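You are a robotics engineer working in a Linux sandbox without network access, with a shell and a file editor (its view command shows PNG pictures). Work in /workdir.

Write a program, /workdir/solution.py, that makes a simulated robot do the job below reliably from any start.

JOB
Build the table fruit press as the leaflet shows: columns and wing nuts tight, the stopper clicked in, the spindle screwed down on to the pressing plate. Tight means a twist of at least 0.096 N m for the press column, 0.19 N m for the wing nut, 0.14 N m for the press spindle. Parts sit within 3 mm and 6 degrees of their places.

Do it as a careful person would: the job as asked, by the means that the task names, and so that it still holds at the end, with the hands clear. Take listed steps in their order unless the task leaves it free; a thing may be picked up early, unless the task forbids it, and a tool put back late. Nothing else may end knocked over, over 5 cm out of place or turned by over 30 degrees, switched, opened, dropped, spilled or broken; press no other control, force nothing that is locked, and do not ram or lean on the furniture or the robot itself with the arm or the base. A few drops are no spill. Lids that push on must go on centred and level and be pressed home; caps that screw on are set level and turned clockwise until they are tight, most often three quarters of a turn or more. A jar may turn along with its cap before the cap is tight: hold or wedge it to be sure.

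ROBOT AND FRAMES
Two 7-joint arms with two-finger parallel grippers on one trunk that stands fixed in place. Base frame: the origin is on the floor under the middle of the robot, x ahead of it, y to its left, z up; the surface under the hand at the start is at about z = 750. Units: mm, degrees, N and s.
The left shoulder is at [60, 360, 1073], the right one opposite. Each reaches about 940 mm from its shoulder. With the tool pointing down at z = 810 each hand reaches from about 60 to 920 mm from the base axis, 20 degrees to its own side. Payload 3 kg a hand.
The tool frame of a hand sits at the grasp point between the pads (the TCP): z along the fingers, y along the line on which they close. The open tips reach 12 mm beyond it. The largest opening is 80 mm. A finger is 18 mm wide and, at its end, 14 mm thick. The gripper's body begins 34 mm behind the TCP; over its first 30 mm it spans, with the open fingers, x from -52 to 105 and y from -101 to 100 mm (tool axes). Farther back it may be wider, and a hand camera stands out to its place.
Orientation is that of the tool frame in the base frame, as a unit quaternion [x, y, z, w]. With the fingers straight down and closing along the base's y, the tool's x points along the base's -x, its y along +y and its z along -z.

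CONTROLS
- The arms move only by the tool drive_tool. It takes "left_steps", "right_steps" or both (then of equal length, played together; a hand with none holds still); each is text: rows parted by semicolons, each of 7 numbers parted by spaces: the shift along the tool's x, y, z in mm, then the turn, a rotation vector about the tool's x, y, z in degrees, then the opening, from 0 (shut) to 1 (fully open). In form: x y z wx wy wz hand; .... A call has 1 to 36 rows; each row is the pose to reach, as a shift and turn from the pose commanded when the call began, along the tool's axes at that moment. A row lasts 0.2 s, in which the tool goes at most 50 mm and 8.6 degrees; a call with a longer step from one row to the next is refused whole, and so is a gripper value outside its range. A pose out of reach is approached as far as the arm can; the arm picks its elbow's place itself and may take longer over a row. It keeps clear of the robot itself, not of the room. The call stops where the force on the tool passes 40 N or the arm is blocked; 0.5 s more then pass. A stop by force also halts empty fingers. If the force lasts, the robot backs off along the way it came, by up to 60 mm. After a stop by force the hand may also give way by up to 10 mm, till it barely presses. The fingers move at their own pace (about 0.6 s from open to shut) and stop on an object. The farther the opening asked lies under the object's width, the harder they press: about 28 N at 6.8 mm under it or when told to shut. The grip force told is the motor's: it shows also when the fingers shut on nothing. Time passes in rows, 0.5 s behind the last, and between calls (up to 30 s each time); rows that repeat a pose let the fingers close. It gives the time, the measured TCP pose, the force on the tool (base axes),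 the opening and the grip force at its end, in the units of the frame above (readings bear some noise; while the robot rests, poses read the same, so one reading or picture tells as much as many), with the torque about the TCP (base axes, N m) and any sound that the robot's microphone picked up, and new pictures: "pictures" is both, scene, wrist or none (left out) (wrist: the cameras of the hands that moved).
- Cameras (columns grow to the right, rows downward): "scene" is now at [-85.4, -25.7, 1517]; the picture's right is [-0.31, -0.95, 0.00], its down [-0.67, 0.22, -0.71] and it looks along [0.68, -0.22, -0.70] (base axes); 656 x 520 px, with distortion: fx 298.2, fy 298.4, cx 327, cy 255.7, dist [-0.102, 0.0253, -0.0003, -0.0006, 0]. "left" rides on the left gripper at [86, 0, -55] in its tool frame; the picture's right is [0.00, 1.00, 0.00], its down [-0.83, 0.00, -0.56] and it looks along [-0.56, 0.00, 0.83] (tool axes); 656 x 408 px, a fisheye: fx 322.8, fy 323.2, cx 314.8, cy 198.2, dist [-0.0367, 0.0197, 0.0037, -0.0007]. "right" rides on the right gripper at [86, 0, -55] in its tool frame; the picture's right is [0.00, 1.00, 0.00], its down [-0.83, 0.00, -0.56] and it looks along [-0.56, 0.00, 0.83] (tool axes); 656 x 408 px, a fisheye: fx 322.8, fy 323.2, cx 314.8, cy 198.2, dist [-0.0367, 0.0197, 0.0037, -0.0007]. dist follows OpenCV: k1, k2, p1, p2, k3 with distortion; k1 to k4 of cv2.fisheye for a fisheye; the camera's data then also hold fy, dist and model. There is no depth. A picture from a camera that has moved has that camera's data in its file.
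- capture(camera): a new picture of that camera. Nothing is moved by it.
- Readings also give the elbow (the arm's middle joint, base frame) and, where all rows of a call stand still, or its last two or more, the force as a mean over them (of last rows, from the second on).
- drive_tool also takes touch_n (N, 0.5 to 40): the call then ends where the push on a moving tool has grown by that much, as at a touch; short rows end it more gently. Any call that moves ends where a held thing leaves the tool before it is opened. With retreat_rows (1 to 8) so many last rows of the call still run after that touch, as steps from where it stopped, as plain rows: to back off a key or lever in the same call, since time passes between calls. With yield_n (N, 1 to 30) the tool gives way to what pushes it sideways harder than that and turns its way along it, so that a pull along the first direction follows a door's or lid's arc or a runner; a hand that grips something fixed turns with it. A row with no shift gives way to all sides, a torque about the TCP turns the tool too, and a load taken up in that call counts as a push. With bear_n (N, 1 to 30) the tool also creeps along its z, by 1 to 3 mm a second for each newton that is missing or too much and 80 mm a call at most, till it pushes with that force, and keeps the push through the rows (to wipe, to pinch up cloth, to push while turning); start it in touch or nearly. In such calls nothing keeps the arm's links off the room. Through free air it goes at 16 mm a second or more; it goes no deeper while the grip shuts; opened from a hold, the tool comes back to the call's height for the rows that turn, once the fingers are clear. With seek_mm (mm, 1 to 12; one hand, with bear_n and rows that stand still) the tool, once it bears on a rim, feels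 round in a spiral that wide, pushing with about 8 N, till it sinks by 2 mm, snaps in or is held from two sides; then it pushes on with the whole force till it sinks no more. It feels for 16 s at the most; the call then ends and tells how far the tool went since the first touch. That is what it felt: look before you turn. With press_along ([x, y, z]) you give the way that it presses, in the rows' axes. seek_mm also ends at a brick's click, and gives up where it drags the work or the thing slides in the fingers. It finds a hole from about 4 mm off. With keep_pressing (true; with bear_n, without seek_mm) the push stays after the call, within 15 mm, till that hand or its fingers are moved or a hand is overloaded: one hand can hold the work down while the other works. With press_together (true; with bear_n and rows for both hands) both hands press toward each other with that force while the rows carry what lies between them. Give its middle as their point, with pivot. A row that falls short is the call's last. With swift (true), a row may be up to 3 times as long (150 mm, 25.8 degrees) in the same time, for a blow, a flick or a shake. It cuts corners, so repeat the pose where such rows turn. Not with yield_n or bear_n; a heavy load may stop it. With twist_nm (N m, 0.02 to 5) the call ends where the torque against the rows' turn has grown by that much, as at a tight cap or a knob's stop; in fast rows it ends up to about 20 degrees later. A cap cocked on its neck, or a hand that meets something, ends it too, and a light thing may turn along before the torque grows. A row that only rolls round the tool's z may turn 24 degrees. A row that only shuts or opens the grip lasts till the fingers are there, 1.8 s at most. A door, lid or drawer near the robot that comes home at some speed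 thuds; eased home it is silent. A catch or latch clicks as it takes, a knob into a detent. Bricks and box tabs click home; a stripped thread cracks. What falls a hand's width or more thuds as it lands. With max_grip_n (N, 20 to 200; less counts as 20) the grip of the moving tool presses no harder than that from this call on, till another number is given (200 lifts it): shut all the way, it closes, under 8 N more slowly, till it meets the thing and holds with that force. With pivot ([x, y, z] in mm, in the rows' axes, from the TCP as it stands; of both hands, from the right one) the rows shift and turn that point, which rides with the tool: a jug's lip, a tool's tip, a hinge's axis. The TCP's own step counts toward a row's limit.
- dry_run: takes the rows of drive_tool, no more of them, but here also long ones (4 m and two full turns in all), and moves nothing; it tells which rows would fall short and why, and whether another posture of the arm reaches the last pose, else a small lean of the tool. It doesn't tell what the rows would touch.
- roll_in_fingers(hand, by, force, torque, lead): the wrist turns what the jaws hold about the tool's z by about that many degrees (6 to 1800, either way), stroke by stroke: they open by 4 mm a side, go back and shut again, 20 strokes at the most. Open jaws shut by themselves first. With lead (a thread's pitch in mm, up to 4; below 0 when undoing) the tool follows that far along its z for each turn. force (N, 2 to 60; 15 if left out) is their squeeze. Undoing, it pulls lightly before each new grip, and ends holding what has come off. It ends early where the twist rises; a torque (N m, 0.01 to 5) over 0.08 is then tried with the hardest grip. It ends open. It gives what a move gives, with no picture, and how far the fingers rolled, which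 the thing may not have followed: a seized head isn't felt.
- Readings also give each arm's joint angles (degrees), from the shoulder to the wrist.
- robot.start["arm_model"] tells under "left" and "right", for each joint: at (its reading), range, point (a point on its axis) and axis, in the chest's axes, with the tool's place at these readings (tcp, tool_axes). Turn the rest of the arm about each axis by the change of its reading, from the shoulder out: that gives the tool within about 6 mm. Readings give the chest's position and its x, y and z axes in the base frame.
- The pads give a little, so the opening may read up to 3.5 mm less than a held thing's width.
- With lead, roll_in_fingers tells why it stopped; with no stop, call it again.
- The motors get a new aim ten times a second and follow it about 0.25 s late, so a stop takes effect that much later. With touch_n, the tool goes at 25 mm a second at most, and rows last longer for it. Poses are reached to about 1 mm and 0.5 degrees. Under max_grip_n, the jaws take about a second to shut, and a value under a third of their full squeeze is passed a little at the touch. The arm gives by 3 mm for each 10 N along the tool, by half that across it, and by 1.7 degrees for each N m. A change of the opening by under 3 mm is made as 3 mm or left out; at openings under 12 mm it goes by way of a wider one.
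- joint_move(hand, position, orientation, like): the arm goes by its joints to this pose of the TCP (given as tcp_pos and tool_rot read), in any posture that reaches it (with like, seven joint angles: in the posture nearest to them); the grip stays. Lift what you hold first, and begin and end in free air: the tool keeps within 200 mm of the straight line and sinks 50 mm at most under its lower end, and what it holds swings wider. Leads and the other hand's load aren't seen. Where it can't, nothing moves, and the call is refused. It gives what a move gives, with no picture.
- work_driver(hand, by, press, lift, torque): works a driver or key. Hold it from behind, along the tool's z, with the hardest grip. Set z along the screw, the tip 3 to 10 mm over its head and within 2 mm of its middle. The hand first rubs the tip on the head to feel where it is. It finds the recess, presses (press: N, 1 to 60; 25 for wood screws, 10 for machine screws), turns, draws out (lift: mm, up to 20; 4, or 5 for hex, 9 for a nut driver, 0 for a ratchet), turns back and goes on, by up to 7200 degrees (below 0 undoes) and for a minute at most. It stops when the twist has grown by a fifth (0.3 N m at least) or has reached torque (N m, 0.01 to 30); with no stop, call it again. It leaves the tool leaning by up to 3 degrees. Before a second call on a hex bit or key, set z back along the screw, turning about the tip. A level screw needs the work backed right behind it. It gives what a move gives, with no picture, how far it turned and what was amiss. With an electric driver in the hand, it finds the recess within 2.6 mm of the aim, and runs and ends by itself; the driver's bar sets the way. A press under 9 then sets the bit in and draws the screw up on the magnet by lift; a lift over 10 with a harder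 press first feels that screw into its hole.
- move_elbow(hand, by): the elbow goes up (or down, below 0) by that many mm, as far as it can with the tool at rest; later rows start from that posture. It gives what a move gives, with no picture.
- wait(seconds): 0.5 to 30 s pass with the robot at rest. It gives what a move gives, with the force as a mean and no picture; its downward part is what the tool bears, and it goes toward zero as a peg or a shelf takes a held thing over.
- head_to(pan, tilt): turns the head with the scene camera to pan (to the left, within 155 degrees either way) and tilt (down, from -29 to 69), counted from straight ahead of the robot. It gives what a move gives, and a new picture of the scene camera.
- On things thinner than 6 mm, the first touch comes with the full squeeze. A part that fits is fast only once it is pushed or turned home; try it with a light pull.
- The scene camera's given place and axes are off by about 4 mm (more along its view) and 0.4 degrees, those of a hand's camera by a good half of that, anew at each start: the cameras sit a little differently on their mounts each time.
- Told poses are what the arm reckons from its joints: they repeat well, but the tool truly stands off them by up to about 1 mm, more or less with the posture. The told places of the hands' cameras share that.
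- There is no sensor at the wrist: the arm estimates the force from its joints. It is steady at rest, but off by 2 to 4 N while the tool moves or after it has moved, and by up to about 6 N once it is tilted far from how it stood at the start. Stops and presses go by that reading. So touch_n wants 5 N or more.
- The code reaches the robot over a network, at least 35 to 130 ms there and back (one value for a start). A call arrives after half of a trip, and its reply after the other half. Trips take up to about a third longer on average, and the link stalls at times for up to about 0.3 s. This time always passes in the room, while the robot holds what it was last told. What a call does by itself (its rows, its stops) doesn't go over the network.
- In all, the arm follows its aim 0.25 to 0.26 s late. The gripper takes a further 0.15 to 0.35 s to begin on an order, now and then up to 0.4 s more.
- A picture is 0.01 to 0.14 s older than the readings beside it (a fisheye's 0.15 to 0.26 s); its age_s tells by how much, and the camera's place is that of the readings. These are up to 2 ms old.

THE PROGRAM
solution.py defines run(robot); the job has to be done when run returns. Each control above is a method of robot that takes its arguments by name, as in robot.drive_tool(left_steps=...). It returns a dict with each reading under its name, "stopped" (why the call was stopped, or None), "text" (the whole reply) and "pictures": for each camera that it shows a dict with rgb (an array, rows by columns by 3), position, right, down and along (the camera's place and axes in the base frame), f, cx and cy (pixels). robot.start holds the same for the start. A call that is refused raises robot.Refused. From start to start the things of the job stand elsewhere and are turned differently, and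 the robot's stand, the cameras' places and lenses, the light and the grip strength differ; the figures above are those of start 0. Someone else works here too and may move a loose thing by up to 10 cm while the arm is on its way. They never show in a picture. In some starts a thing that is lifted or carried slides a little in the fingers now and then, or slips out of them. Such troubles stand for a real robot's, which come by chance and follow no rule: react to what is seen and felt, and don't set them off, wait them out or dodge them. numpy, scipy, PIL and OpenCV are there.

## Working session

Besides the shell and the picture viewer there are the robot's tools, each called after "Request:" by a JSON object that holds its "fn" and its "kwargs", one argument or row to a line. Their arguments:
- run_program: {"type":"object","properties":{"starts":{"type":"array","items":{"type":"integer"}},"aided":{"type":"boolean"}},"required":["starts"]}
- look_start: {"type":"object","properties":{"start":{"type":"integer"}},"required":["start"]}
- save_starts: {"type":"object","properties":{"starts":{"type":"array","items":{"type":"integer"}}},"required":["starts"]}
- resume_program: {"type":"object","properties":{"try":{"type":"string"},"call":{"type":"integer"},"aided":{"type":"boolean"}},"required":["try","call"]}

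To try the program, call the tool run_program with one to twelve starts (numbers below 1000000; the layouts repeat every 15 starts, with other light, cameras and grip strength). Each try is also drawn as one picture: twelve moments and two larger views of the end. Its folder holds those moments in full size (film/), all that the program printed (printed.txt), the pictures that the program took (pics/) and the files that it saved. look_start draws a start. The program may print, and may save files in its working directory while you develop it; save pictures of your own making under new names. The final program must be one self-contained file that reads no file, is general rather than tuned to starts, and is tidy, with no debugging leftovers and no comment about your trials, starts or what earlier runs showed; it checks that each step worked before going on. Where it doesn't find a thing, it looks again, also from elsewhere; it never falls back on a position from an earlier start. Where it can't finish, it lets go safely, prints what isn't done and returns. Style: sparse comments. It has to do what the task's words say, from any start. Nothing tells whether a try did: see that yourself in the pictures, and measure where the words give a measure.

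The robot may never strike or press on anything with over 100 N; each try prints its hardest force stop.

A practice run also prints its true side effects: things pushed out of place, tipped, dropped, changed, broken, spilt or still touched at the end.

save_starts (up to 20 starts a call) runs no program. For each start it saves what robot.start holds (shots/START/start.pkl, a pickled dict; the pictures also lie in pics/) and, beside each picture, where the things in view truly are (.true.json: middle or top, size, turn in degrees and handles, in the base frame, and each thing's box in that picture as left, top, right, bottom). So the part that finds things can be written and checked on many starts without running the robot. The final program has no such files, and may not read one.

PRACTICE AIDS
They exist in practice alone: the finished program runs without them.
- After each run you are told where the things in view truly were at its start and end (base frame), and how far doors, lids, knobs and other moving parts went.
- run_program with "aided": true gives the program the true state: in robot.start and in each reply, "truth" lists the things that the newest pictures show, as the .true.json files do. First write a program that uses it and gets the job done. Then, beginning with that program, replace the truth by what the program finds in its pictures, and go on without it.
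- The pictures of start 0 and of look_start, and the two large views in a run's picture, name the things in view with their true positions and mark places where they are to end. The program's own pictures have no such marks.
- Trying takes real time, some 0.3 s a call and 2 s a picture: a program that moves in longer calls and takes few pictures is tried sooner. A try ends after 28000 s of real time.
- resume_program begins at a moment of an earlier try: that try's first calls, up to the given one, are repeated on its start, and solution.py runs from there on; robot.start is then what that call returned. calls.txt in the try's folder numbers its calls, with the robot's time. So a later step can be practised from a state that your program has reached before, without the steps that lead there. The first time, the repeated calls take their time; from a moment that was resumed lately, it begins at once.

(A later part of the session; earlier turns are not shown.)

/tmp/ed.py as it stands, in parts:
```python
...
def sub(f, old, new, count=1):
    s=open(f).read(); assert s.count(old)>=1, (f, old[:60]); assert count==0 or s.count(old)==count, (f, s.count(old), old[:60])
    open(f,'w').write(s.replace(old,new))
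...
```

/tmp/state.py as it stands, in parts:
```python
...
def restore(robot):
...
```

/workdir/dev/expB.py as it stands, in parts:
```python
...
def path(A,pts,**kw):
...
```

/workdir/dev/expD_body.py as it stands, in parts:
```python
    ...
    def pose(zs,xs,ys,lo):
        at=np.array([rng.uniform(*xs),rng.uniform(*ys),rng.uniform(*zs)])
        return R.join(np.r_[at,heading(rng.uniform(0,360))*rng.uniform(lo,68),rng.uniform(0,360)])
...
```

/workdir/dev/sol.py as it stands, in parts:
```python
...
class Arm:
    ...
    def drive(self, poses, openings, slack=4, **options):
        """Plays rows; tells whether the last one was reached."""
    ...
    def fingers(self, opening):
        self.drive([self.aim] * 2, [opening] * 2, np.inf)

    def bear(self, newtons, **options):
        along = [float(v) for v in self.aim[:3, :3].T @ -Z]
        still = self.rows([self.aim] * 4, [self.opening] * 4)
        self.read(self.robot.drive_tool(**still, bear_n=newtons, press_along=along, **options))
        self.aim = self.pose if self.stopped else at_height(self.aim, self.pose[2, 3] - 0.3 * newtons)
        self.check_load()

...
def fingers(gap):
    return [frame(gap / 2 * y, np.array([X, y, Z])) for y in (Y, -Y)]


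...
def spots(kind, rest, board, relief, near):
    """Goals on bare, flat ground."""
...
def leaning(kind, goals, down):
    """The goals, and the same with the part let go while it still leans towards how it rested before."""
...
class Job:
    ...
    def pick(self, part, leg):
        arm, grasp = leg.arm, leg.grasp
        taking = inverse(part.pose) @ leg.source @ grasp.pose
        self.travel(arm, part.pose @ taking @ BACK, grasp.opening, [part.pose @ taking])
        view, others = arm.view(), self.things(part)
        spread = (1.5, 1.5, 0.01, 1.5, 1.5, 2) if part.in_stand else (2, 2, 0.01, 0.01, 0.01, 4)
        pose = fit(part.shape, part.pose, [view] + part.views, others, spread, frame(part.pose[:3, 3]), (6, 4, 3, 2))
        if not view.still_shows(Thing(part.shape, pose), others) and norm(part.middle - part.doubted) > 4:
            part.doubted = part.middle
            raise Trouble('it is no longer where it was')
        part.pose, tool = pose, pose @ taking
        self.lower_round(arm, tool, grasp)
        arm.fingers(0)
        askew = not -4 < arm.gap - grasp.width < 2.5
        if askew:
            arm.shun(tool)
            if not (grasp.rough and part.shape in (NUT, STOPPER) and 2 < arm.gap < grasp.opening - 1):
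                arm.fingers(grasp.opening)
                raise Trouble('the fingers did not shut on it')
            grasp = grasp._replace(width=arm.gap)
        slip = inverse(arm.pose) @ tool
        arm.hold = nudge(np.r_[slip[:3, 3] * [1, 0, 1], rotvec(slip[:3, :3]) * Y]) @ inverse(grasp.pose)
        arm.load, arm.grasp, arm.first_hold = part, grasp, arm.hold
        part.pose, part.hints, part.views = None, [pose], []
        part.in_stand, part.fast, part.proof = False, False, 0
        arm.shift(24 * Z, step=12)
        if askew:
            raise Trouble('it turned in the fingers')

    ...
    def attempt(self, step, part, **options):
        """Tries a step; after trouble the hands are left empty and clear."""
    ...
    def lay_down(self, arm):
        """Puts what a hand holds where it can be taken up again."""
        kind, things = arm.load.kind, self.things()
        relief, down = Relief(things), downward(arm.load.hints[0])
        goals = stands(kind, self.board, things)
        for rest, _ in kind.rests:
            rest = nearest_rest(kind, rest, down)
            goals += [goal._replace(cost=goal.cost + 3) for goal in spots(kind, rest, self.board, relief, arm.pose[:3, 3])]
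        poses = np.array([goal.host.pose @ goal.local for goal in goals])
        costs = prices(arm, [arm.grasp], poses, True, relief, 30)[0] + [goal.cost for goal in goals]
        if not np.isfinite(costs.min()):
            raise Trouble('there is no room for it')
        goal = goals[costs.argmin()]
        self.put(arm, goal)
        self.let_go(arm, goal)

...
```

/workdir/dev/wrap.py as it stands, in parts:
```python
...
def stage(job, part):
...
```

```bash
cd /workdir; cat src/30_vision.py; cat /tmp/exp.py; cat mk.sh build.sh
```

```text
# ---------------------------------------------------------------- pictures

BINS = 8
LENS_SPREAD = (4, 4, 4, 0.5, 0.5, 0.5)


def pierced(points, eye, planes):
    """Which lines of sight from the points to the eye pass through one of the solids."""
    if not len(planes) or not len(points):
        return np.zeros(len(points), bool)
    flat = planes.reshape(-1, 4).astype(np.float32)
    near = (points.astype(np.float32) @ flat[:, :3].T + flat[:, 3] + 0.5).reshape(len(points), *planes.shape[:2])
    far = (flat[:, :3] @ eye.astype(np.float32) + flat[:, 3] + 0.5).reshape(planes.shape[:2])
    crossing = near / (near - far + 1e-9)
    enter = np.where(near > 0, np.where(far < 0, crossing, 2), 0).max(2)
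    leave = np.where(far > 0, crossing, 1).min(2)
    return (enter < leave).any(1)


class View:
    """A picture from a hand's camera, with the edges in it."""

    def __init__(self, picture, correction=np.eye(4), gap=None):
        self.rgb = np.ascontiguousarray(picture['rgb'])
        self.focal = float(picture['f']), float(picture.get('fy', picture['f']))
        self.centre = float(picture['cx']), float(picture['cy'])
        self.dist = [float(k) for k in picture['dist']]
        self.fisheye = picture.get('model') == 'fisheye'
        axes = Rotation.from_matrix(np.array([picture[k] for k in ('right', 'down', 'along')]).T).as_matrix()
        self.told = frame(picture['position'], axes)
        self.pose = self.told @ correction
        self.gap, self.hand = gap, []
        if gap is not None:
            tool = self.told @ inverse(LENS)
            self.hand = [Thing(PALM, tool)] + [Thing(FINGER, tool @ finger) for finger in fingers(gap - 1)]
        self.hidden = self.strange = self.gaps = self.chance = None

    @property
    def eye(self):
        return self.pose[:3, 3]

    def pixels(self, local):
        x, y, z = local[..., 0], local[..., 1], local[..., 2]
        k, r = self.dist, np.sqrt(x * x + y * y) + 1e-6
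        if self.fisheye:
            angle = np.minimum(np.arctan2(r, z), 1.5)
            s = angle * angle
            bent = angle * (1 + s * (k[0] + s * (k[1] + s * (k[2] + s * k[3]))))
        else:
            slope = np.minimum(r / np.maximum(z, 1e-6), 2)
            s = slope * slope
            bent = slope * (1 + s * (k[0] + s * (k[1] + s * k[4])))
        return np.stack([side * (bent / r) * f + c for side, f, c in zip((x, y), self.focal, self.centre)], -1)

    def project(self, points):
        return self.pixels((points - self.eye) @ self.pose[:3, :3])

    def inside(self, uv, border=5):
        u, v, (rows, columns) = uv[..., 0], uv[..., 1], self.rgb.shape[:2]
        return ((u > border) & (u < columns - 1 - border) & (v > border) & (v < rows - 1 - border)
                & ((u - self.centre[0]) ** 2 + (v - self.centre[1]) ** 2 < (345 - border) ** 2))

    def cell(self, uv):
        return (np.clip(uv[..., 1] + 0.5, 0, self.rgb.shape[0] - 1).astype(int),
                np.clip(uv[..., 0] + 0.5, 0, self.rgb.shape[1] - 1).astype(int))

    def shows(self, point):
        uv = self.project(point)
        return self.inside(uv, 12) and not self.hidden[self.cell(uv)]

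    def blockers(self, things, at, radius):
        """The planes of the solids that may stand between the camera and a ball."""
        found = [np.zeros((0, 18, 4))]
        for thing in things + self.hand:
            planes = thing.shape.planes @ inverse(thing.pose)
            ends = planes @ np.array([[*at, 1], [*self.eye, 1]]).T
            steps = np.linspace(0, 1, 25)
            distance = (ends[..., :1] * (1 - steps) + ends[..., 1:] * steps).max(1)
            found.append(planes[(distance < radius * (1 - steps) + norm(at - self.eye) / 48).any(1)])
        return np.concatenate(found)

    def outline(self, shape, pose, blockers=None, most=None):
        """The visible edge points of a shape: places, directions and lengths."""
        edges = shape.edges
        eye = carry(inverse(pose), self.eye)
        sight = eye - edges[:, :3]
        one, two = (sight * edges[:, 6:9]).sum(1) > 0, (sight * edges[:, 9:12]).sum(1) > 0
        edges = edges[(one != two) | (one & (edges[:, 12] > 0))]
        stride = -(-len(edges) // most) if most and len(edges) else 1
        edges = edges[::stride]
        points = carry(pose, edges[:, :3])
        keep = self.inside(self.project(points))
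        if blockers is not None:
            keep[keep] = ~pierced(points[keep], self.eye, np.r_[shape.planes @ inverse(pose), blockers])
        return points[keep], edges[keep, 3:6] @ pose[:3, :3].T, edges[keep, 13] * stride

    def across(self, points, directions):
        """Pixels of edge points, the unit normals there, and pixels to the millimetre along the edge."""
        uv = self.project(points)
        along = (self.project(points + 0.1 * directions) - uv) * 10
        scale = norm(along, axis=-1) + 1e-9
        return uv, along[..., ::-1] * [-1, 1] / scale[..., None], scale

    def trace(self, uv, normals, reach):
        """How far along each normal the picture has its edge, and how clear that edge is."""
        steps = np.arange(-reach - 2, reach + 2.1, 0.5)
        profile = 0
        for side in (-1, 0, 1):
            grid = uv[:, None] + normals[:, None] * steps[:, None] + side * (normals[:, ::-1] * [-1, 1])[:, None]
            profile = profile + cv2.remap(self.rgb, grid.astype(np.float32), None, cv2.INTER_LINEAR) / 3
        slope = norm(gaussian_filter1d(profile, 1.4, axis=1, order=1), axis=2)
        contrast = slope / (profile.mean((1, 2))[:, None] + 40)
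        peak = (slope[:, 1:-1] >= slope[:, :-2]) & (slope[:, 1:-1] > slope[:, 2:]) & (abs(steps[1:-1]) <= reach)
        worth = peak * np.sqrt(contrast[:, 1:-1]) * np.exp(-(steps[1:-1] / reach) ** 2)
        rows, best = np.arange(len(uv)), worth.argmax(1) + 1
        a, b, c = slope[rows, best - 1], slope[rows, best], slope[rows, best + 1]
        offset = steps[best] + 0.5 * np.clip((a - c) / (2 * (a - 2 * b + c) - 1e-9), -1, 1)
        return offset, np.clip(contrast[rows, best] / 0.03 - 0.35, 0, 1) * (worth.max(1) > 0)

    def gradients(self):
        soft = cv2.GaussianBlur(self.rgb.astype(np.float32), (0, 0), 0.8)
        level = cv2.blur(soft.mean(2), (5, 5))[..., None] + 40
        return [cv2.Sobel(soft, cv2.CV_32F, *order, scale=0.125) / level for order in ((1, 0), (0, 1))]

    def steepness(self):
        """For each direction, how clear an edge of it each pixel is, from 0 to 1."""
        gx, gy = self.gradients()
        levels = np.array([norm(gx * x + gy * y, axis=2) for x, y, _ in (heading(180 * k / BINS).tolist() for k in range(BINS))])
        levels = np.clip((levels - 0.6 * np.roll(levels, BINS // 2, 0)) / 0.032 - 0.2, 0, 1)
        return np.array([cv2.GaussianBlur(cv2.dilate(level, np.ones((2, 2), np.uint8)), (0, 0), 0.6) for level in levels])

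    def edges(self):
        """Edge pixels, with a bit for each direction."""
        gx, gy = self.gradients()
        xx, yy, xy = dot(gx, gx), dot(gy, gy), dot(gx, gy)
        angle = 0.5 * np.arctan2(2 * xy, xx - yy)
        size = np.sqrt((xx + yy + np.hypot(xx - yy, 2 * xy)) / 2)
        low = max(0.022, 3.2 * np.percentile(size, 35))
        thin = cv2.Canny((1000 * size * np.cos(angle)).astype(np.int16), (1000 * size * np.sin(angle)).astype(np.int16),
                         1000 * low, 1700 * low, L2gradient=True) > 0
        bits = np.zeros(thin.shape, np.uint8)
        bits[thin] = sum((abs(wrap(np.degrees(angle[thin]) - 180 * k / BINS, 180)) < 19) << k for k in range(BINS))
        return bits

    @staticmethod
    def bin(normals):
        return np.round(np.arctan2(normals[..., 1], normals[..., 0]) * BINS / np.pi).astype(int) % BINS

    def cover(self, things, grow):
        """The pixels that the things take up."""
        mask = np.zeros(self.rgb.shape[:2], np.uint8)
        for thing in things:
            for piece in thing.shape.pieces:
                points = carry(thing.pose, piece)
                uv = self.project(points[(points - self.eye) @ self.pose[:3, 2] > -5])
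                if len(uv):
                    cv2.fillConvexPoly(mask, cv2.convexHull(np.round(uv).astype(np.int32)), 1)
        return cv2.dilate(mask, np.ones((2 * grow + 1,) * 2, np.uint8)) > 0

    def explain(self, things):
        """Keeps the edges that the known things do not account for."""
        known = np.zeros((BINS, *self.rgb.shape[:2]), np.uint8)
        for thing in things:
            points, directions, _ = self.outline(thing.shape, thing.pose)
            bins = self.bin(self.across(points, directions)[1])
            for step in np.linspace(-1.5, 1.5, 5):
                known[(bins, *self.cell(self.project(points + step * directions)))] = 1
        known = known | np.roll(known, 1, 0) | np.roll(known, -1, 0)
        self.hidden = self.cover(self.hand, 6) | self.cover([thing for thing in things if thing.shape in (LABEL, LEAFLET)], 3)
        strange = [(self.edges & 1 << k > 0) & ~self.hidden & (cv2.dilate(mask, np.ones((5, 5), np.uint8)) == 0)
                   for k, mask in enumerate(known)]
        self.gaps = np.array([cv2.convertScaleAbs(cv2.distanceTransform((~edges).view(np.uint8), cv2.DIST_L2, 3), alpha=8)
                              for edges in strange])
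        self.strange, self.chance = np.any(strange, 0), {}

    def support(self, uv, normals, blur):
        """How much nearer pixels are to an unexplained edge of their direction than chance has it."""
        blur = 1.4 ** max(0, round(np.log(blur) / np.log(1.4)))
        near = np.round(100 * np.exp(-0.5 * (np.arange(256) / 8 / blur) ** 2)).astype(np.int8)
        if blur not in self.chance:
            mean = np.mean([cv2.LUT(gaps, near) for gaps in self.gaps], 0, np.float32)
            self.chance[blur] = cv2.GaussianBlur(mean, (0, 0), 3 + blur).astype(np.int8)
        cells = self.cell(uv)
        return (near[self.gaps[(self.bin(normals), *cells)]] - self.chance[blur][cells]) / 100

    def still_shows(self, thing, others):
        """Whether most of a thing's visible edges have an edge in the picture close by, best an unexplained one."""
        self.explain(others)
        blockers = self.blockers(others, thing.middle, thing.shape.radius)
        points, directions, lengths = self.outline(thing.shape, thing.pose, blockers, 300)
        uv, normals, scale = self.across(points, directions)
        gaps = self.gaps[(self.bin(normals), *self.cell(uv))] / 8 * norm(points - self.eye, axis=1) / self.focal[0]
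        clear = np.minimum(4 * self.trace(uv, normals, 3)[1], 1) if len(uv) else 0
        return ((gaps < 2) + clear - 1.05) @ (lengths * scale * ~self.hidden[self.cell(uv)]) > -10


def fit(shape, pose, views, things, spread, pivot=None, reaches=(6, 4, 3, 2, 2), lens_spread=None, most=300):
    """Moves a shape till its edges lie on those in the pictures.

    `spread` is how far it may be off, in mm and degrees about the axes of `pivot`. With `lens_spread`
    the views' common mounting error is found along with it.
    """
    pivot = frame(carry(pose, shape.middle)) if pivot is None else pivot
    prior = 1 / np.maximum(np.r_[spread, np.zeros(6) if lens_spread is None else lens_spread], 1e-4) ** 2
    blockers = [view.blockers(things, carry(pose, shape.middle), shape.radius + 5) for view in views]
    change = np.zeros(12)
    if lens_spread is not None:
        lens = inverse(views[0].told) @ views[0].pose
        change[6:] = [*lens[:3, 3], *rotvec(lens[:3, :3])]
    found = pose
    for reach in reaches:
        slopes, offsets, weights = [np.zeros((0, 12))], [[]], [[]]
        outlines = [(view, 1, view.outline(shape, found, planes, most)) for view, planes in zip(views, blockers)]
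        if lens_spread is not None:
            outlines += [(view, 0, view.outline(PAD, view.told @ inverse(LENS) @ finger))
                         for view in views for finger in fingers(view.gap)]
        for view, free, (points, directions, lengths) in outlines:
            if not len(points):
                continue
            uv, normals, scale = view.across(points, directions)
            offset, clear = view.trace(uv, normals, reach)
            pull = np.stack([((view.project(points + 0.1 * axis) - uv) * normals).sum(1) * 10 for axis in np.eye(3)], 1)
            parts = []
            for sign, about in ((free, pivot @ frame(change[:3])), (-1, view.pose)):
                parts += [sign * pull @ about[:3, :3],
                          sign * np.radians(np.cross(points - about[:3, 3], pull)) @ about[:3, :3]]
            slopes.append(np.hstack(parts))
            offsets.append(offset)
            weights.append(clear * np.minimum(lengths * scale / 5, 1) * (1 if free else 10))
        slopes, offsets, weights = map(np.concatenate, (slopes, offsets, weights))
        step = np.zeros(12)
        for _ in range(5):
            trust = weights / (1 + ((offsets - slopes @ step) / (0.3 * reach)) ** 2) ** 2
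            step = np.linalg.solve(slopes.T * trust @ slopes + np.diag(prior), slopes.T * trust @ offsets - prior * change)
        change += step
        found = pivot @ nudge(change[:6]) @ inverse(pivot) @ pose
        if lens_spread is not None:
            for view in views:
                view.pose = view.told @ nudge(change[6:])
    return found


def agreement(shape, pose, views, things):
    """The share of a shape's visible edges that the pictures confirm."""
    good = shown = 0
    for view in views:
        blockers = view.blockers(things, carry(pose, shape.middle), shape.radius)
        points, directions, lengths = view.outline(shape, pose, blockers, 300)
        if len(points):
            uv, normals, scale = view.across(points, directions)
            good += view.support(uv, normals, 1) @ (lengths * scale)
            shown += lengths @ scale
    return good / (shown + 40)


def displaced(points, changes, about):
    """Points after each of many small changes: shifts, or shifts and turns about a point."""
    points, changes = np.float32(points.T)[:, None], np.float32(changes.T)[..., None]
    swing = np.cross(np.radians(changes[3:]), points - np.float32(about)[:, None, None], axis=0) if len(changes) > 3 else 0
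    return np.moveaxis(points + changes[:3] + swing, 0, -1)


def sweep(shape, pose, changes, views, blur, most=None):
    """How well the pictures bear out a shape after each of the small changes."""
    good, shown = np.zeros(len(changes)), 40
    for view in views:
        points, directions, lengths = view.outline(shape, pose, np.zeros((0, 18, 4)), most or int(50 + shape.radius))
        if len(points):
            _, normals, scale = view.across(points, directions)
            into = inverse(view.pose)
            local = (changes.reshape(-1, 3) @ view.pose[:3, :3]).reshape(changes.shape)
            uv = view.pixels(displaced(carry(into, points), local, carry(into @ pose, shape.middle)))
            support = view.support(uv, normals, blur * view.focal[0] / norm(points - view.eye, axis=1).mean())
            good += (support * view.inside(uv)) @ (lengths * scale)
            shown += lengths @ scale
    return good / shown


def grid(xs, ys):
    return np.stack(np.meshgrid(xs, ys, [0.0], indexing='ij'), -1).reshape(-1, 3)


def slide(shape, poses, shifts, views, blur):
    """The best of the poses, at the best of the shifts."""
    scores = np.array([sweep(shape, pose, shifts, views, blur, 250) for pose in poses])
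    pose, shift = np.unravel_index(scores.argmax(), scores.shape)
    return moved(poses[pose], shifts[shift])


def slid(shape, pose, pads, view, price):
    """Where a held part is now. It counts as slid down, or as swung, only if that explains the view better by a price."""
    steepness, side = view.steepness(), unit(np.cross(pads[:3, 1], Z))
    down, steps = np.cross(pads[:3, 1], side), grid(np.arange(-1.5, 1.6, 0.5), np.arange(-1.5, 13.1, 0.5))
    sinks = steps[:, 1] * (steps[:, 1] > 2)
    blockers, found = view.blockers([], carry(pose, shape.middle), shape.radius + 15), []
    for angle in np.arange(-30, 31, 1.5):
        swung = spun(pads, Y, angle) @ inverse(pads) @ pose
        points, directions, lengths = view.outline(shape, swung, blockers, 400)
        uv, normals, scale = view.across(points, directions)
        telling = np.hypot(*[dot(view.project(points + way) - uv, normals) for way in (side, down)])
        weights = lengths * scale * np.minimum(telling / 1.2, 1) ** 2
        uv = view.project(points + (steps @ np.array([side, down, Z]))[:, None])
        scores = ((steepness[(view.bin(normals), *view.cell(uv))] - 0.3) * view.inside(uv)) @ weights / (weights.sum() + 30)
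        scores -= price * (2 if abs(angle) > 2 else sinks > 0)
        found.append((scores.max(), moved(swung if abs(angle) > 2 else pose, sinks[scores.argmax()] * down)))
    return best_of(found)[1]


def red_disc(view, height):
    """Where a picture shows a red disc like the press's tray near that height, and how clearly."""
    xs, ys = np.arange(350, 1050, 5), np.arange(-650, 650, 5)
    points = grid(xs, ys) + height * Z
    uv = view.project(points)
    red, green, blue = view.rgb[view.cell(uv)].T
    shown = view.inside(uv) & ((points - view.eye) @ view.pose[:3, 2] > 0)
    mask = ((red > 1.7 * green + 5) & (red > 1.5 * blue) & shown).reshape(len(xs), len(ys)).astype(np.float32)
    radius = 5 * norm(np.mgrid[-26:27, -26:27], axis=0)
    disc, ring = radius < 85, (radius > 100) & (radius < 130)
    score = cv2.filter2D(mask, -1, disc / disc.sum() - 0.5 * ring / ring.sum())
    return points[score.argmax()], score.max()


def find_fingers(views):
    """Sets the views right, roughly, by where they show the black pads end."""
    side, tip = np.linspace(-5, 8, 6), np.linspace(3, 8, 4)
    dark = np.r_[np.outer(side, Z) + [8.7, 8.5, 0], np.outer(tip, Y) + [8.7, 0, 7.6], np.outer(tip, Y) + [-7.4, 0, -6.3]]
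    light = dark + np.repeat([[0, 1.6, 0], [0, 0, 2.4], [-2.6, 0, 0]], [6, 4, 4], 0)
    shifts, score = np.mgrid[-9:9.1:0.75, -9:9.1:0.75, -9:9.1:0.75].reshape(3, -1).T, 0
    for view in views:
        grey = np.log(view.rgb.mean(2) + 10)
        for points, sign in ((light, 1), (dark, -1)):
            points = points + view.gap / 2 * Y
            local = carry(inverse(LENS), np.r_[points, points * [1, -1, 1]])
            score = score + sign * grey[view.cell(view.pixels(local - shifts[:, None]))].sum(1)
    for view in views:
        view.pose = view.told @ frame(shifts[np.argmax(score)])
def script(robot):
    j,part=restore(robot); arm=j.right; P=part.pose
    y=unit(P[:3,0]*[1,1,0]); yaw=bearing(y)+90
    if abs(wrap(yaw))>90: yaw+=180
    at=carry(P,(5.2,0,12)); tool=upright((*at[:2],770),yaw)
    j.travel(arm,tool@BACK,42); arm.move(tool@frame(-20*Z)); arm.feel((tool-arm.pose)[:3,3],7); arm.move(arm.aim,rest=2); arm.view()
    for o in (36,33,30,27,24,21):
        arm.fingers(o); arm.view()
    arm.shift(15*Z,rest=2); arm.view()
#!/bin/sh
# usage: mk.sh [script]  -> solution.py with the dev wrapper
cd /workdir; sh build.sh; cat dev/sol.py dev/wrap.py dev/lay.py $1 > solution.py; python3 -c "import solution"; rm -f log.txt
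#!/bin/sh
cd /workdir; cat src/[0-9]*.py > dev/sol.py
```

```bash
cd /workdir; cat dev/ed.py; cat dev/wrap.py; cut -c1-200 /tmp/state.py | head -50; ls; ls runs 2>/dev/null | tail -5
```

```text
import re
def sub(f, old, new, count=1):
    s=open(f).read(); assert s.count(old)>=1, (f, old[:60]); assert count==0 or s.count(old)==count, (f, s.count(old), old[:60])
    open(f,'w').write(s.replace(old,new))
def between(f, a, b, new):
    s=open(f).read(); i=s.index(a); j=s.index(b,i+1) if b else len(s)
    open(f,'w').write(s[:i]+new+s[j:])
M,S,V,W,P,J=['/workdir/src/%s.py'%n for n in ('10_motion','20_shapes','30_vision','35_world','40_plan','50_job')]


# ======================= development wrapper (not part of the final program)
import sys as _sys, resource as _rs, pickle as _pk, time as _tm, traceback as _tb
np.set_printoptions(suppress=True, precision=1, linewidth=200)
_LOG = open('log.txt', 'w', buffering=1); _EV = []; _S = dict(n=0, t=0, t0=_tm.time(), truth=None)
_NAMES = {id(v): k for k, v in list(globals().items()) if isinstance(v, Shape)}
def log(*a): _LOG.write('%4d %6.1f ' % (_S['n'], _S['t']) + ' '.join(str(x) for x in a) + '\n')
_print = print
def print(*a):
    log('PRINT', *a); _print(int(_S['t']), *a); e = _sys.exc_info()[1]
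    if e and not isinstance(e, (Trouble, _Cap)): log(_tb.format_exc())
class _Cap(BaseException): pass
class _Proxy:
    def __init__(s, r): s.r, s.start, s.Refused = r, r.start, r.Refused
    def __getattr__(s, name):
        def call(**kw):
            if _S['t'] > CAP: raise _Cap()
            who = [f.name for f in _tb.extract_stack()[:-1] if f.name not in ('drive', 'move', 'shift', 'w', '<module>')][-2:]
            try: r = getattr(s.r, name)(**kw)
            except s.Refused as e: _S['n'] += 1; log('  REFUSED', name, who, e, str(kw)[:600]); raise
            _S['n'] += 1; _S['t'] = r.get('time', _S['t'])
            side = 'left' if 'left_steps' in kw or 'left' in (kw.get('hand'), kw.get('camera')) else 'right'
            if name == 'capture': _S['truth'] = r.get('truth'); log('  .capture', side)
            elif name == 'dry_run': log('  .dry', side, r['text'][:230])
            else:
                q = frame(r[side + '_tcp_pos'], Rotation.from_quat(r[side + '_tool_rot']).as_matrix()); a = _S['job'].arms[side == 'left']
                sp = a.split(q); rows = kw.get(side + '_steps', '').count(';') + 1
                log('  .%s %s/%s n%d' % (side[0], *who, rows), sp[:3], 'L%.0f Y%.0f' % (norm(sp[3:6]), sp[6]), 'g%.1f' % r[side + '_finger_gap'], 'F', np.array(r[side + '_ft_force']).round(), 'T%.2f' % r[side + '_ft_torque'][2],
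                    'q', [int(x) for x in r[side + '_joint angles']], (r['stopped'] or '')[:110], r.get('heard') or '', r.get('fingers rolled') or '')
                more = [l for l in r['text'].split('\n') if not l.startswith(('time', 'left', 'right', 'chest', 'head', 'stopped', 'heard', 'stops so far'))]
                if more and not r['stopped']: log('  TEXT', ' / '.join(more)[:200])
            return r
        return call
def _pp(p): return 'None' if p is None else '%s t%.1f y%.0f' % (p[:3, 3], tilt(p), bearing(p[:3, 0]))
def _true(shape, pose):
    nm = _NAMES[id(shape)].lower(); c = carry(pose, shape.middle)
    ts = [t for t in _S['truth'] or [] if nm in t['name'] and norm(t['centre'] - c) < 150]
    if not ts: return ''
    t = min(ts, key=lambda t: norm(t['centre'] - c)); return '| est-true %s tilt %s' % (c - t['centre'], t['tilt'])
def _ev(tag, shape, views, things, p0, p1, score):
    _EV.append(dict(tag=tag, n=_S['n'], shape=_NAMES[id(shape)], views=[(getattr(v, 'n', 0), getattr(v, 'side', 'scene'), v.pose, v.gap) for v in views],
                    things=[(_NAMES[id(t.shape)], t.pose) for t in things], p0=p0, p1=p1, score=score))
    log('EV%d' % (len(_EV) - 1), tag, _NAMES[id(shape)], '%.2f' % score, _pp(p1), '' if p0 is None or p1 is None else 'd%s r%s' % ((p1 - p0)[:3, 3], rotvec(p1[:3, :3] @ p0[:3, :3].T)), '' if p1 is None else _true(shape, p1))
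def _caller(): return [f.name for f in _tb.extract_stack() if f.name != 'w'][-2]
_view, _slid, _locate, _fit, _agree, _still, _insp = Arm.view, slid, locate, fit, agreement, View.still_shows, Job.inspect
def w(s): v = _view(s); v.n, v.side = _S['n'], s.side; return v
Arm.view = w
def w(shape, pose, pads, view, price): r = _slid(shape, pose, pads, view, price); _ev('see_load', shape, [view], [], pose, r, price); return r
slid = w
def w(s, t, o): r = _still(s, t, o); log('still', r); return r
View.still_shows = w
def w(s, part, views):
    p0 = part.pose; _S['ag'] = []; r = _insp(s, part, views); _ev('inspect', part.shape, views, s.things(part), p0, part.pose, max(_S['ag'], default=0)); return r
Job.inspect = w
def w(kind, views, things, *a): r = _locate(kind, views, things, *a); _ev(_caller(), kind.shape, views, things, None, r[1], r[0]); return r
locate = w
def w(shape, pose, views, things, *a, **k):
    r = _fit(shape, pose, views, things, *a, **k); c = _caller()
    if c not in ('inspect', 'settle', '<listcomp>'): _ev('fit:' + c, shape, views, things, pose, r, 0)
    return r
fit = w
def w(*a):
    r = _agree(*a); c = _caller()
    if c == 'measure_base': log('agreement %.2f' % r)
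    _S.setdefault('ag', []).append(r)
    return r
agreement = w
def _trace(name):
    f = getattr(Job, name)
    def w(s, *a, **k):
        log('>', name, *[x.kind.name for x in (a[0][:1] if name == 'mount' else a) if isinstance(x, Part)]); r = f(s, *a, **k)
        if name == 'plan' and r:
            a, b = [r.arm.split(p @ r.grasp.pose) for p in (r.source, r.goal.host.pose @ r.goal.local)]
            log('LEG %s c%.1f %s %s L%.0f Y%.0f -> %s%s L%.0f Y%.0f grip%s w%.1f short%s' % (r.arm.side, r.cost, 'R' if r.grasp.rough else '', a[:3], norm(a[3:6]), a[6], 'seat' if r.goal.host is s.base else 'stand' if r.goal.depth else 'spot', b[:3], norm(b[3:6]), b[6], r.grasp.pose[:3, 3], r.grasp.width, r.grasp.short))
        if name in ('enter', 'confirm'): log('<', name, r, '' if name != 'enter' else 'left %.1f' % s.left_to_go(*a))
        if name == 'take_stock': log('lens', [(x.lens[:3, 3], rotvec(x.lens[:3, :3])) for x in s.arms])
        if name in ('advance', 'take_stock'): _pk.dump(_EV, open('events.pkl', 'wb')); log('real', int(_tm.time() - _S['t0']), 'cpu', int(_tm.process_time()), 'MB', _rs.getrusage(0).ru_maxrss // 1024)
        return r
    setattr(Job, name, w)
for _n in 'take_stock make_room mount advance find plan pick put enter confirm screw screw_on click_in clear_round set_aside lay_down review'.split(): _trace(_n)
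_init = Job.__init__
def w(s, r): _S['job'] = s; _init(s, r)
Job.__init__ = w
def stage(job, part):
    ready = []
    def step(part):
        if not part.in_stand: job.find(part)
        leg = job.plan(part)
        if not leg or leg.goal.host is job.base: ready.append(1)
        else: job.transfer(part, leg)
    for _ in range(6):
        if not ready: job.attempt(step, part)
_run = run
def run(robot):
    try: (script or _run)(_Proxy(robot))
    except _Cap: print('time cap')
    except Exception: log(_tb.format_exc()); print(_tb.format_exc()[-500:])
    _pk.dump(_EV, open('events.pkl', 'wb'))
CAP, script = 1700, None
_T= [('BASE', [[0.9999997544448559, -0.0007007138751118113, 1.0502076753221761e-05, 730.6697002477368], [0.0007007141541861377, 0.9999997541462083, -2.6593171258414653e-05, -160.49721722367283], [-1.0
_P= ('NUT', [[-0.109888670133494, -0.016195146966605876, -0.9938119527310093, 584.097385182809], [-0.9498765026783452, 0.296131081392138, 0.10020485164440986, -381.2348835192537], [0.2926757759635181,
_L= {'right': [[0.9999876052681546, 0.002662648783928812, 0.004207090623643733, 0.5294006447987272], [-0.0026344213860815366, 0.9999740789619501, -0.006700837870024289, 0.6436905977997043], [-0.004224
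_M= {'left': {'at': [5.08, 5.71, 4.75, 119.2, -0.56, 55.26, 10.2], 'range': [[-164.0, 164.0], [-99.0, 99.0], [-164.0, 164.0], [6.0, 174.0], [-164.0, 164.0], [-33.0, 179.0], [-209.0, 119.0]], 'point': 

def restore(robot):
    robot.start=dict(robot.start,arm_model=_M); j=Job(robot); kinds={v.shape:v for v in KINDS.values()}
    T=[(globals()[n],np.array(p)) for n,p in _T+[_P]]
    j.fixed=[Thing(s,p) for s,p in T if s not in kinds]; j.base,j.board,j.leaflet=j.fixed[:3]
    j.parts=[Part(kinds[s],p) for s,p in T if s in kinds]
    for p in j.parts: p.seat=j.seat_under(p); p.done=bool(p.seat); p.in_stand=False
    for a in j.arms: a.lens=np.array(_L.get(a.side,np.eye(4)))
    return j,j.parts[-1]

build.sh
dev
m_left.png
m_right.png
m_scene.png
mk.sh
pics
runs
shots
solution.py
src
src_ctx6
src_ctx7a
src_ctx8a
src_ctx9a
src_run015
src_run016
src_run018
src_run019
start0
v.png
v2.png
v3.png
019_start208
019_start209
019_start215
020_start200
021_start200
```

```bash
cd /workdir; cat dev/t48.py; cat dev/mock.py | head -150; grep -c . /tmp/mc1.txt /tmp/mc2.txt; grep -i stuck /tmp/mc1.txt | head -70
```

```text
"""Monte Carlo of landing poses: t48.py SEED N"""
from mock import *
import collections
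def land(part,at,relief,rng):
    sh=part.shape; pts=sh.points[::len(sh.points)//300+1]; com=sh.middle if sh not in (PLATE,SPINDLE,NUT) else {PLATE:np.array([0,0,29.]),SPINDLE:np.array([0,0,57.]),NUT:np.array([0,0,7.5])}[sh]
    rot=Rotation.random(random_state=rng.integers(1<<30)).as_matrix()
    if sh in (HOOP,PLATE,BAR): rot=turn(rng.normal(0,12,3),1)@turn(Z,rng.uniform(0,360))
    pose=frame(at-rot@com,rot); pose=moved(pose,relief.rise(carry(pose,pts))*Z)
    for s in np.r_[np.full(60,1.),np.geomspace(1,.1,40)]:
        ch=rng.normal(0,1,(120,6))*[1.5,1.5,0,3,3,3]*s; ch[0]=0; c=carry(pose,com)
        rise=relief.rise(displaced(carry(pose,pts),ch,c)); b=(rise+.12*norm(ch[:,:2],axis=1)).argmin(); ch[b,2]=rise[b]
        pose=frame(c)@nudge(ch[b])@frame(-c)@pose
    return pose
if __name__=='__main__':
    rng=np.random.default_rng(int(sys.argv[1])); out=[]; cache={}
    for it in range(int(sys.argv[2])):
        k=rng.integers(15)
        if k not in cache: m,j=setup(k,verbose=False); cache[k]=(j,[(p.pose,p.in_stand) for p in j.parts])
        j,P0=cache[k]; name=rng.choice(list(KINDS)+['slat','slat','nut','spindle']); i=rng.choice([n for n,p in enumerate(j.parts) if p.kind.name==name])
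        for p,(q,s) in zip(j.parts,P0): p.pose,p.seat,p.done,p.in_stand=q,None,False,s
        for p in j.parts[:i+1]:
            g=places(p.kind,j.base,p.kind.seats,[o for o in j.parts if o.done]); g=g[rng.integers(len(g))]
            if p is j.parts[i]: break
            p.pose,p.seat,p.done=moved(j.base.pose@g.local,-p.kind.travel*Z),g,True
        part=p; at=part.middle+rng.uniform()**1.3*((j.base.pose@g.local)[:3,3]-part.middle)+rng.normal(0,28,3)
        part.pose=land(part,at,Relief(j.things(part)),rng); part.in_stand=False; now=j.things(part); t=time.time()
        if part.middle[2]<700: res='floor'
        else:
            leg=route(j.arms,part,j.base,j.board,now,now); res='ok' if leg else 'stuck'
            if not leg:
                loose=[o for o in j.parts if o is not part and not o.seat]
                for o in sorted(loose,key=lambda one:norm(one.middle-part.middle)-one.shape.radius)[:4]:
                    rest=j.things(part,o)
                    if route(j.arms,part,j.base,j.board,rest,rest):
                        n2=j.things(o); res='clear' if route(j.arms,o,j.base,j.board,n2,n2,False,part.middle) else 'stuck2'; break
                if res!='clear':
                    rest=[o for o in now if o not in loose]
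                    if route(j.arms,part,j.base,j.board,rest,rest): res+='-loose'
        print(it,k,name,res,(part.middle-j.base.pose[:3,3]).round(),'t%.0f'%tilt(part.pose),'%.0fs'%(time.time()-t),flush=True)
        out.append((k,res,i,[(p.pose,p.done) for p in j.parts])); pickle.dump(out,open('/tmp/mc%s.pkl'%sys.argv[1],'wb'))
"""Kinematic stand-in for the robot with perfect sight: checks logic, row limits and collisions."""
from dl import *
import pickle, traceback, random
class Refused(Exception): pass
def depth(points,thing):
    p=carry(inverse(thing.pose),points); s=thing.shape
    p=p[((p>s.points.min(0)-1)&(p<s.points.max(0)+1)).all(1)]
    if not len(p): return -9
    return -((s.planes[...,:3]@p.T+s.planes[...,3:]).max(1)).min()
def grounded(p,g):
    r=rested(p.kind,p.pose,g)
    if norm(rotvec(r[:3,:3]@p.pose[:3,:3].T))<6 and abs(r[2,3]-p.pose[2,3])<3: return r
    rise=g.rise(carry(p.pose,p.shape.points),-2); return moved(p.pose,rise*Z) if abs(rise)<2.5 else p.pose
class Mock:
    Refused=Refused
    def __init__(s,k,world=None,verbose=True,drops=0):
        s.start=pickle.load(open('/workdir/shots/%d/start.pkl'%k,'rb')); s.t=0; s.n=0; s.v=verbose; s.pics=0; s.drops=drops
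        w=world or pickle.load(open('/workdir/dev/world%d.pkl'%k,'rb'))
        s.T=[Thing(sh,p) for sh,(n,p) in zip((BASE,BOARD,LABEL,TABLE,LEAFLET),w)]+[Part(KINDS[n],p) for n,p in w[5:]]
        for p in s.T[5:]: p.turned=0; p.pose=grounded(p,Relief(s.T[:5]))
        s.A={d:dict(pose=frame(s.start[d+'_tcp_pos'],Rotation.from_quat(s.start[d+'_tool_rot']).as_matrix()),gap=79.9,held=None,q=np.array(s.start[d+'_joint angles'])) for d in('left','right')}
        s.model={d:Arm(s,d) for d in s.A}; s.hits={}
    def reply(s,stopped=None,**kw):
        r=dict(stopped=stopped,text='',time=s.t,**kw); s.n+=1
        for d,a in s.A.items():
            r[d+'_tcp_pos']=a['pose'][:3,3]; r[d+'_tool_rot']=Rotation.from_matrix(a['pose'][:3,:3]).as_quat(); r[d+'_finger_gap']=a['gap']; r[d+'_joint angles']=a['q']
            h=a['held']; r[d+'_ft_force']=[0,0,0]; r[d+'_ft_torque']=[0,0,.5 if h and h.kind.thread and h.turned>h.kind.thread.degrees else 0]
        return r
    def capture(s,camera):
        p=dict(s.start['pictures'][camera]); c=s.A[camera]['pose']@LENS; s.pics+=1
        p.update(position=c[:3,3],right=c[:3,0],down=c[:3,1],along=c[:3,2]); return dict(pictures={camera:p})
    def dry_run(s,**kw): return dict(text='every row is in reach')
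    def joint_move(s,hand,position,**kw):
        s.t+=5; s.A[hand]['pose']=upright(position,0); s.A[hand]['q']=np.array(kw['like']); print('   (joint move)',hand,'LOADED' if s.A[hand]['held'] else '',[f.name for f in traceback.extract_stack() if f.filename.endswith('sol.py')][-4:-1]); return s.reply()
    def hole(s,p,pose):
        for host,hs in ((s.T[0],p.kind.seats),(s.T[1],p.kind.stands)):
            for l,d in hs:
                g=host.pose@l
                if norm((g-pose)[:2,3])<2 and tilt(pose)<8 and (pose-g)[2,3]<d+1: return g,host
        return None,None
    def drive_tool(s,swift=False,touch_n=None,bear_n=None,twist_nm=None,**kw):
        d='left' if 'left_steps' in kw else 'right'; a=s.A[d]; rows=[np.array(r.split(),float) for r in kw[d+'_steps'].split(';')]
        assert 1<=len(rows)<=36
        s.t+=.6; p0=a['pose']; prev=np.zeros(7); stop=None; heard=None
        for r in rows:
            dr=rotvec(turn(prev[3:6],1).T@turn(r[3:6],1)); lim=25.8 if swift else 24 if norm(dr[:2])<1e-3 else 8.6
            if norm(r[:3]-prev[:3])>(150 if swift else 50) or norm(dr)>lim: raise Refused('row too long %s %s'%(r-prev,dr))
            prev=r
        if bear_n: s.t+=2; return s.reply(heard='snap' if bear_n>20 else None)
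        for r in rows:
            s.t+=.2; goal=p0@nudge(r[:6]); start=a['pose']; rel=inverse(start)@goal; ch=np.r_[rel[:3,3],rotvec(rel[:3,:3])]
            o=r[6]*80; h=a['held']
            if h and o>a['gap']+1:
                g,host=s.hole(h,h.pose)
                if g is None:
                    rest=max((nearest_rest(h.kind,rs,downward(h.pose)) for rs,_ in h.kind.rests),key=lambda m:-m[2]@downward(h.pose))
                    rot=turn(between(h.pose[:3,:3]@-rest[2],-Z),1)@h.pose[:3,:3]; h.pose=frame(h.middle-rot@h.shape.middle,rot)
                    h.pose=moved(h.pose,Relief(s.T[:5]).rise(carry(h.pose,h.shape.points))*Z)
                elif not h.kind.thread or host is s.T[1]: h.pose=at_height(h.pose,g[2,3])
                a['held']=h=None
            if o==0 and not h and a['gap']>1:
                line=carry(start,np.outer(np.arange(-40,40,.5),Y)[:,None]+np.array([[x,0,z] for x in np.linspace(-8,8,9) for z in np.linspace(-5,11,9)]))
                line=line[abs(np.arange(-40,40,.5))<a['gap']/2]
                for p in s.T[5:]:
                    if norm(p.middle-start[:3,3])<p.shape.radius+20:
                        ins=[i for i,l in enumerate(line) if depth(l,p)>0]
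                        if ins: a['held']=h=p; a['hold']=inverse(start)@p.pose; a['gap']=(ins[-1]-ins[0]+1)*.5-.5
            if not h: a['gap']=o
            n=int(max(1,norm(ch[:3])/(.3 if touch_n else 12),norm(ch[3:])/6))
            for i in range(1,n+1):
                pose=start@nudge(ch*i/n)
                g,host=s.hole(h,h.pose) if h else (None,None)
                if h and h.kind.thread and host is s.T[0] and twist_nm:
                    th=h.kind.thread
                    if h.turned>th.degrees: stop='the torque grew'; break
                    h.turned+=ch[5]/n; h.pose=at_height(pose@a['hold'],g[2,3]-th.travel*h.turned/th.degrees)
                elif h:
                    new=pose@a['hold']
                    if touch_n and (new[2,3]<g[2,3] if g is not None else max(depth(carry(new,h.shape.points),t) for t in (s.T[1],s.T[3]))>.3): stop='touch on the row'; break
                    h.pose=new
                elif touch_n and max(depth(carry(pose,tips(a['gap'])),t) for t in s.T)>.3: stop='touch on the row'; break
                a['pose']=pose
                if touch_n and i<n: continue
                far,bend,roll,_=s.model[d].posture(pose)
                if far>722: s.hit('reach',int(far),1)
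                a['q'],balls=list(s.model[d].follow(a['q'],[pose]*2))[-1]; lo,hi=s.model[d].model['range'].T
                for k in range(7):
                    if not lo[k]<a['q'][k]<hi[k]: s.hit('joint',k+1,max(lo[k]-a['q'][k],a['q'][k]-hi[k]))
                if pose[2,2]>-.99:
                    for t in s.T:
                        if t is not h: s.hit('arm+5',t.kind.name if isinstance(t,Part) else 'fixed%d'%s.T.index(t),5+(GIRTH-norm(balls[:,None]-carry(t.pose,t.shape.points[::2]),axis=2).min(1)).max())
                pts=carry(pose,np.r_[tips(a['gap']),BODY])
                for t in s.T:
                    if t is h or norm(t.middle-pose[:3,3])>t.shape.radius+220: continue
                    nm=t.kind.name if isinstance(t,Part) else 'fixed%d'%s.T.index(t)
                    s.hit('hand',nm,depth(pts,t))
                    if h and g is None: s.hit(h.kind.name,nm,depth(carry(h.pose,h.shape.points),t)-.5)
            if stop: break
            if h and swift and not twist_nm and s.drops and random.random()<s.drops:
                rot=turn(Z,random.uniform(0,360))@random.choice(h.kind.rests)[0]; h.pose=frame(h.middle-rot@h.shape.middle,rot)
                h.pose=moved(h.pose,Relief([t for t in s.T if t is not h]).rise(carry(h.pose,h.shape.points))*Z); a['held']=None; a['gap']=0
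                print('   (dropped at',h.middle,')'); stop='the held thing left the tool'; break
        return s.reply(stop)
    def hit(s,a,b,dp):
        if dp>.4 and s.hits.get((a,b),-9)<s.n-3: s.hits[a,b]=s.n; print('   HIT',a,b,'%.1f'%dp,'call',s.n,[f.name for f in traceback.extract_stack() if f.filename.endswith('sol.py')][-4:])
def patch(m):
    def true(shape,pose):
        p=min((t for t in m.T if t.shape is shape),key=lambda t:norm(t.middle-carry(pose,shape.middle))).pose.copy()
        if shape in (STOPPER,COLUMN,PLATE): p=spun(p,Z,bearing((inverse(p)@pose)[:3,0]))
        elif shape in (SLAT,HOOP,BAR,NUT,SPINDLE) and (inverse(p)@pose)[0,0]<0: p=spun(p,Z,180)
        return p
    def locate_(kind,views,things,near=None,hints=(),reach=160):
        c=[t for t in m.T[5:] if t.kind is kind and all(norm(t.middle-o.middle)>9 for o in things if o.shape is t.shape) and (near is None or norm(t.middle-near)<reach)]
        return (.5,min(c,key=lambda t:0 if near is None else norm(t.middle-near)).pose.copy()) if c else (0,None)
    sol.fit=lambda shape,pose,*a,**k:true(shape,pose); sol.slid=lambda shape,pose,*a:pose; sol.View.still_shows=lambda *a:True
    sol.slide=lambda shape,poses,*a:true(shape,poses[0]); sol.agreement=lambda *a:.5; sol.find_fingers=lambda v:0
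    sol.locate=locate_; sol.View.explain=lambda *a:0
_plan=Job.plan; _sh=[0]
def plan(s,part,**kw):
    t=time.time(); leg=_plan(s,part,**kw); m=vars(s.robot).get('r',s.robot)
    if leg and m.v:
        a,b=[leg.arm.split(p@leg.grasp.pose) for p in (leg.source,leg.goal.host.pose@leg.goal.local)]
        print('%4d %-7s %s c%.1f %s %s lean%2.0f yaw%4.0f -> %s%s lean%2.0f yaw%4.0f grip%s o%d %.1fs'%(m.t,part.kind.name,leg.arm.side[0],leg.cost,'R' if leg.grasp.rough else ' ',a[:3].astype(int),norm(a[3:6]),a[6],'seat' if leg.goal.host is s.base else 'stand' if leg.goal.depth else 'spot',b[:3].astype(int),norm(b[3:6]),b[6],leg.grasp.pose[:3,3].round(),leg.grasp.opening-leg.grasp.width,time.time()-t))
    if sum(len(a.shunned) for a in s.arms)>_sh[0]: _sh[0]=sum(len(a.shunned) for a in s.arms); print('   (shunned %d)'%_sh[0])
    if not leg: qprint('NO LEG',part.kind.name,str(part.middle))
    return leg
Job.plan=plan
def setup(k,**kw):
    m=Mock(k,**kw); patch(m); j=Job(m); j.take_stock(); return m,j
_pr=print; _last=[None]
def qprint(*a):
    if a not in _last[-2:] or 'built' in a[0]: _pr(*a)
    e=sys.exc_info()[1]
    if e and not isinstance(e,Trouble): traceback.print_exc()
    _last.append(a)
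sol.print=qprint
if __name__=='__main__':
    for k in map(int,sys.argv[1:]):
        m=Mock(k); patch(m); _sh[0]=0; t=time.time(); print('== layout',k); sol.run(m); print('sim',int(m.t),'calls',m.n,'pics',m.pics,'cpu',int(time.time()-t),'MB',__import__('resource').getrusage(0).ru_maxrss//1024)
/tmp/mc1.txt:150
/tmp/mc2.txt:150
1 4 slat stuck [ 70. -55.  26.] t116 22s
2 5 slat stuck [-45. 151.   4.] t90 17s
6 11 spindle stuck [ 82. -38.  23.] t113 8s
10 12 bar stuck [ 77. -58.  67.] t55 6s
15 1 slat stuck [11. 49. 41.] t93 22s
16 6 slat stuck [-95. 166.  12.] t90 27s
19 2 spindle stuck [-51. -57.  33.] t83 9s
21 0 spindle stuck [ -32. -170.    7.] t86 6s
23 0 spindle stuck [ -42. -118.   21.] t109 5s
28 2 hoop stuck [ 4. 45. 68.] t29 8s
34 6 nut stuck [-51. -80.  10.] t78 157s
39 13 spindle stuck [51. 48. 64.] t180 5s
41 6 bar stuck [ 74. -58.  28.] t86 5s
42 4 nut stuck [ 92. -43.   8.] t90 177s
44 4 slat stuck [-17. 155.   4.] t90 18s
50 10 slat stuck [  2. 131.  33.] t59 19s
61 14 nut stuck [-56.  42.  32.] t90 201s
64 11 slat stuck [-81.  80.  15.] t76 24s
68 9 spindle stuck [32.  8. 86.] t154 5s
71 14 bar stuck [76. 52. 37.] t92 5s
75 12 column stuck [ -26. -148.    8.] t90 14s
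83 12 nut stuck [-28.  -5.  47.] t75 150s
85 4 bar stuck [99. 34. 33.] t104 7s
89 14 slat stuck [ 29. 154.   4.] t90 12s
92 5 slat stuck [-25. 110.  30.] t81 25s
94 12 slat stuck [-44. 128.  18.] t71 19s
96 1 nut stuck [ 71. -21.  36.] t20 11s
98 14 slat stuck [  1. 146.   4.] t90 16s
103 5 slat stuck [ -9. 150.   4.] t90 13s
107 2 column stuck [  24. -110.   27.] t74 17s
108 1 bar stuck [95. 28. 19.] t58 6s
110 3 slat stuck [-48. 142.   8.] t90 20s
112 2 nut stuck [76. 76.  8.] t90 157s
116 12 spindle stuck [-74. -53.  21.] t107 5s
126 8 slat stuck-loose [-60. 161.  18.] t108 12s
133 3 slat stuck [11. 64. 35.] t90 22s
136 10 bar stuck [113. -31.  16.] t90 7s
142 1 slat stuck [-35. 163.  12.] t90 28s
145 3 spindle stuck [26. 14. 83.] t157 5s
146 9 nut stuck [28.  2. 44.] t90 198s
147 10 spindle stuck [-25. -15.  72.] t30 6s
```

```bash
cd /workdir; cat > /tmp/e.py <<'EOF'
import sys; sys.path.insert(0,'/workdir/dev')
from ed import *
sub(M,'''    def bear(self, newtons, **options):''','''    def shut(self, gently_to):
        """Shuts the fingers; down to an opening in short steps, so that a light part is not flicked round."""
        openings = [*np.arange(self.opening - 3.2, max(gently_to, 12), -3.2).repeat(3), 0, 0]
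        self.drive([self.aim] * len(openings), openings, np.inf)

    def bear(self, newtons, **options):''')
sub(J,'''        arm.fingers(0)
        askew =''','''        arm.shut(grasp.width - 6 if grasp.rough else 80)
        askew =''')
sub(J,'''            goals += [goal._replace(cost=goal.cost + 3) for goal in spots(kind, rest, self.board, relief, arm.pose[:3, 3])]
''','''            bare = sorted(spots(kind, rest, self.board, relief, arm.pose[:3, 3]), key=lambda goal: goal.cost)
            goals += [goal._replace(cost=goal.cost + 3) for goal in leaning(kind, bare[:1000], down)]
''')
EOF
python3 /tmp/e.py; cat > /tmp/exp.py <<'EOF'
def script(robot):
    j,part=restore(robot)
    stage(j,part)
    j.attempt(j.find,part)
EOF
sh mk.sh "/tmp/state.py /tmp/exp.py"; cat dev/lg.sh; cat dev/strip.py
```

```text
#!/bin/sh
# lg.sh RUN from to  (call numbers)
awk -v a=${2:-0} -v b=${3:-99999} '$1>=a && $1<=b' runs/$1/log.txt | grep -v "\.capture\|every row is in reach\|stops so far" | sed 's/stopped in row \([0-9]*\) ([a-z]* hand): the /STOP\1 /; s/force on the tool changed by as much as was asked.*/touch/; s/torque grew by the amount asked.*/twist/; s/  */ /g; s/\[ /[/g; s/\. / /g; s/\.\]/]/g; s/-0 /0 /g' | cut -c1-${W:-170}
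import sys,glob,cv2,numpy as np
fs=sorted(glob.glob('/workdir/runs/%s/pics/*_right.png'%sys.argv[1]))[-int(sys.argv[2]):]
ims=[cv2.resize(cv2.imread(f)[175:345,205:425],None,fx=1.6,fy=1.6,interpolation=cv2.INTER_CUBIC) for f in fs]
ims=[(255*(i/255)**.6).astype(np.uint8) for i in ims]
while len(ims)%4: ims.append(ims[0]*0)
cv2.imwrite('/tmp/ev.png',np.concatenate([np.concatenate(ims[k:k+4],1) for k in range(0,len(ims),4)]))
```

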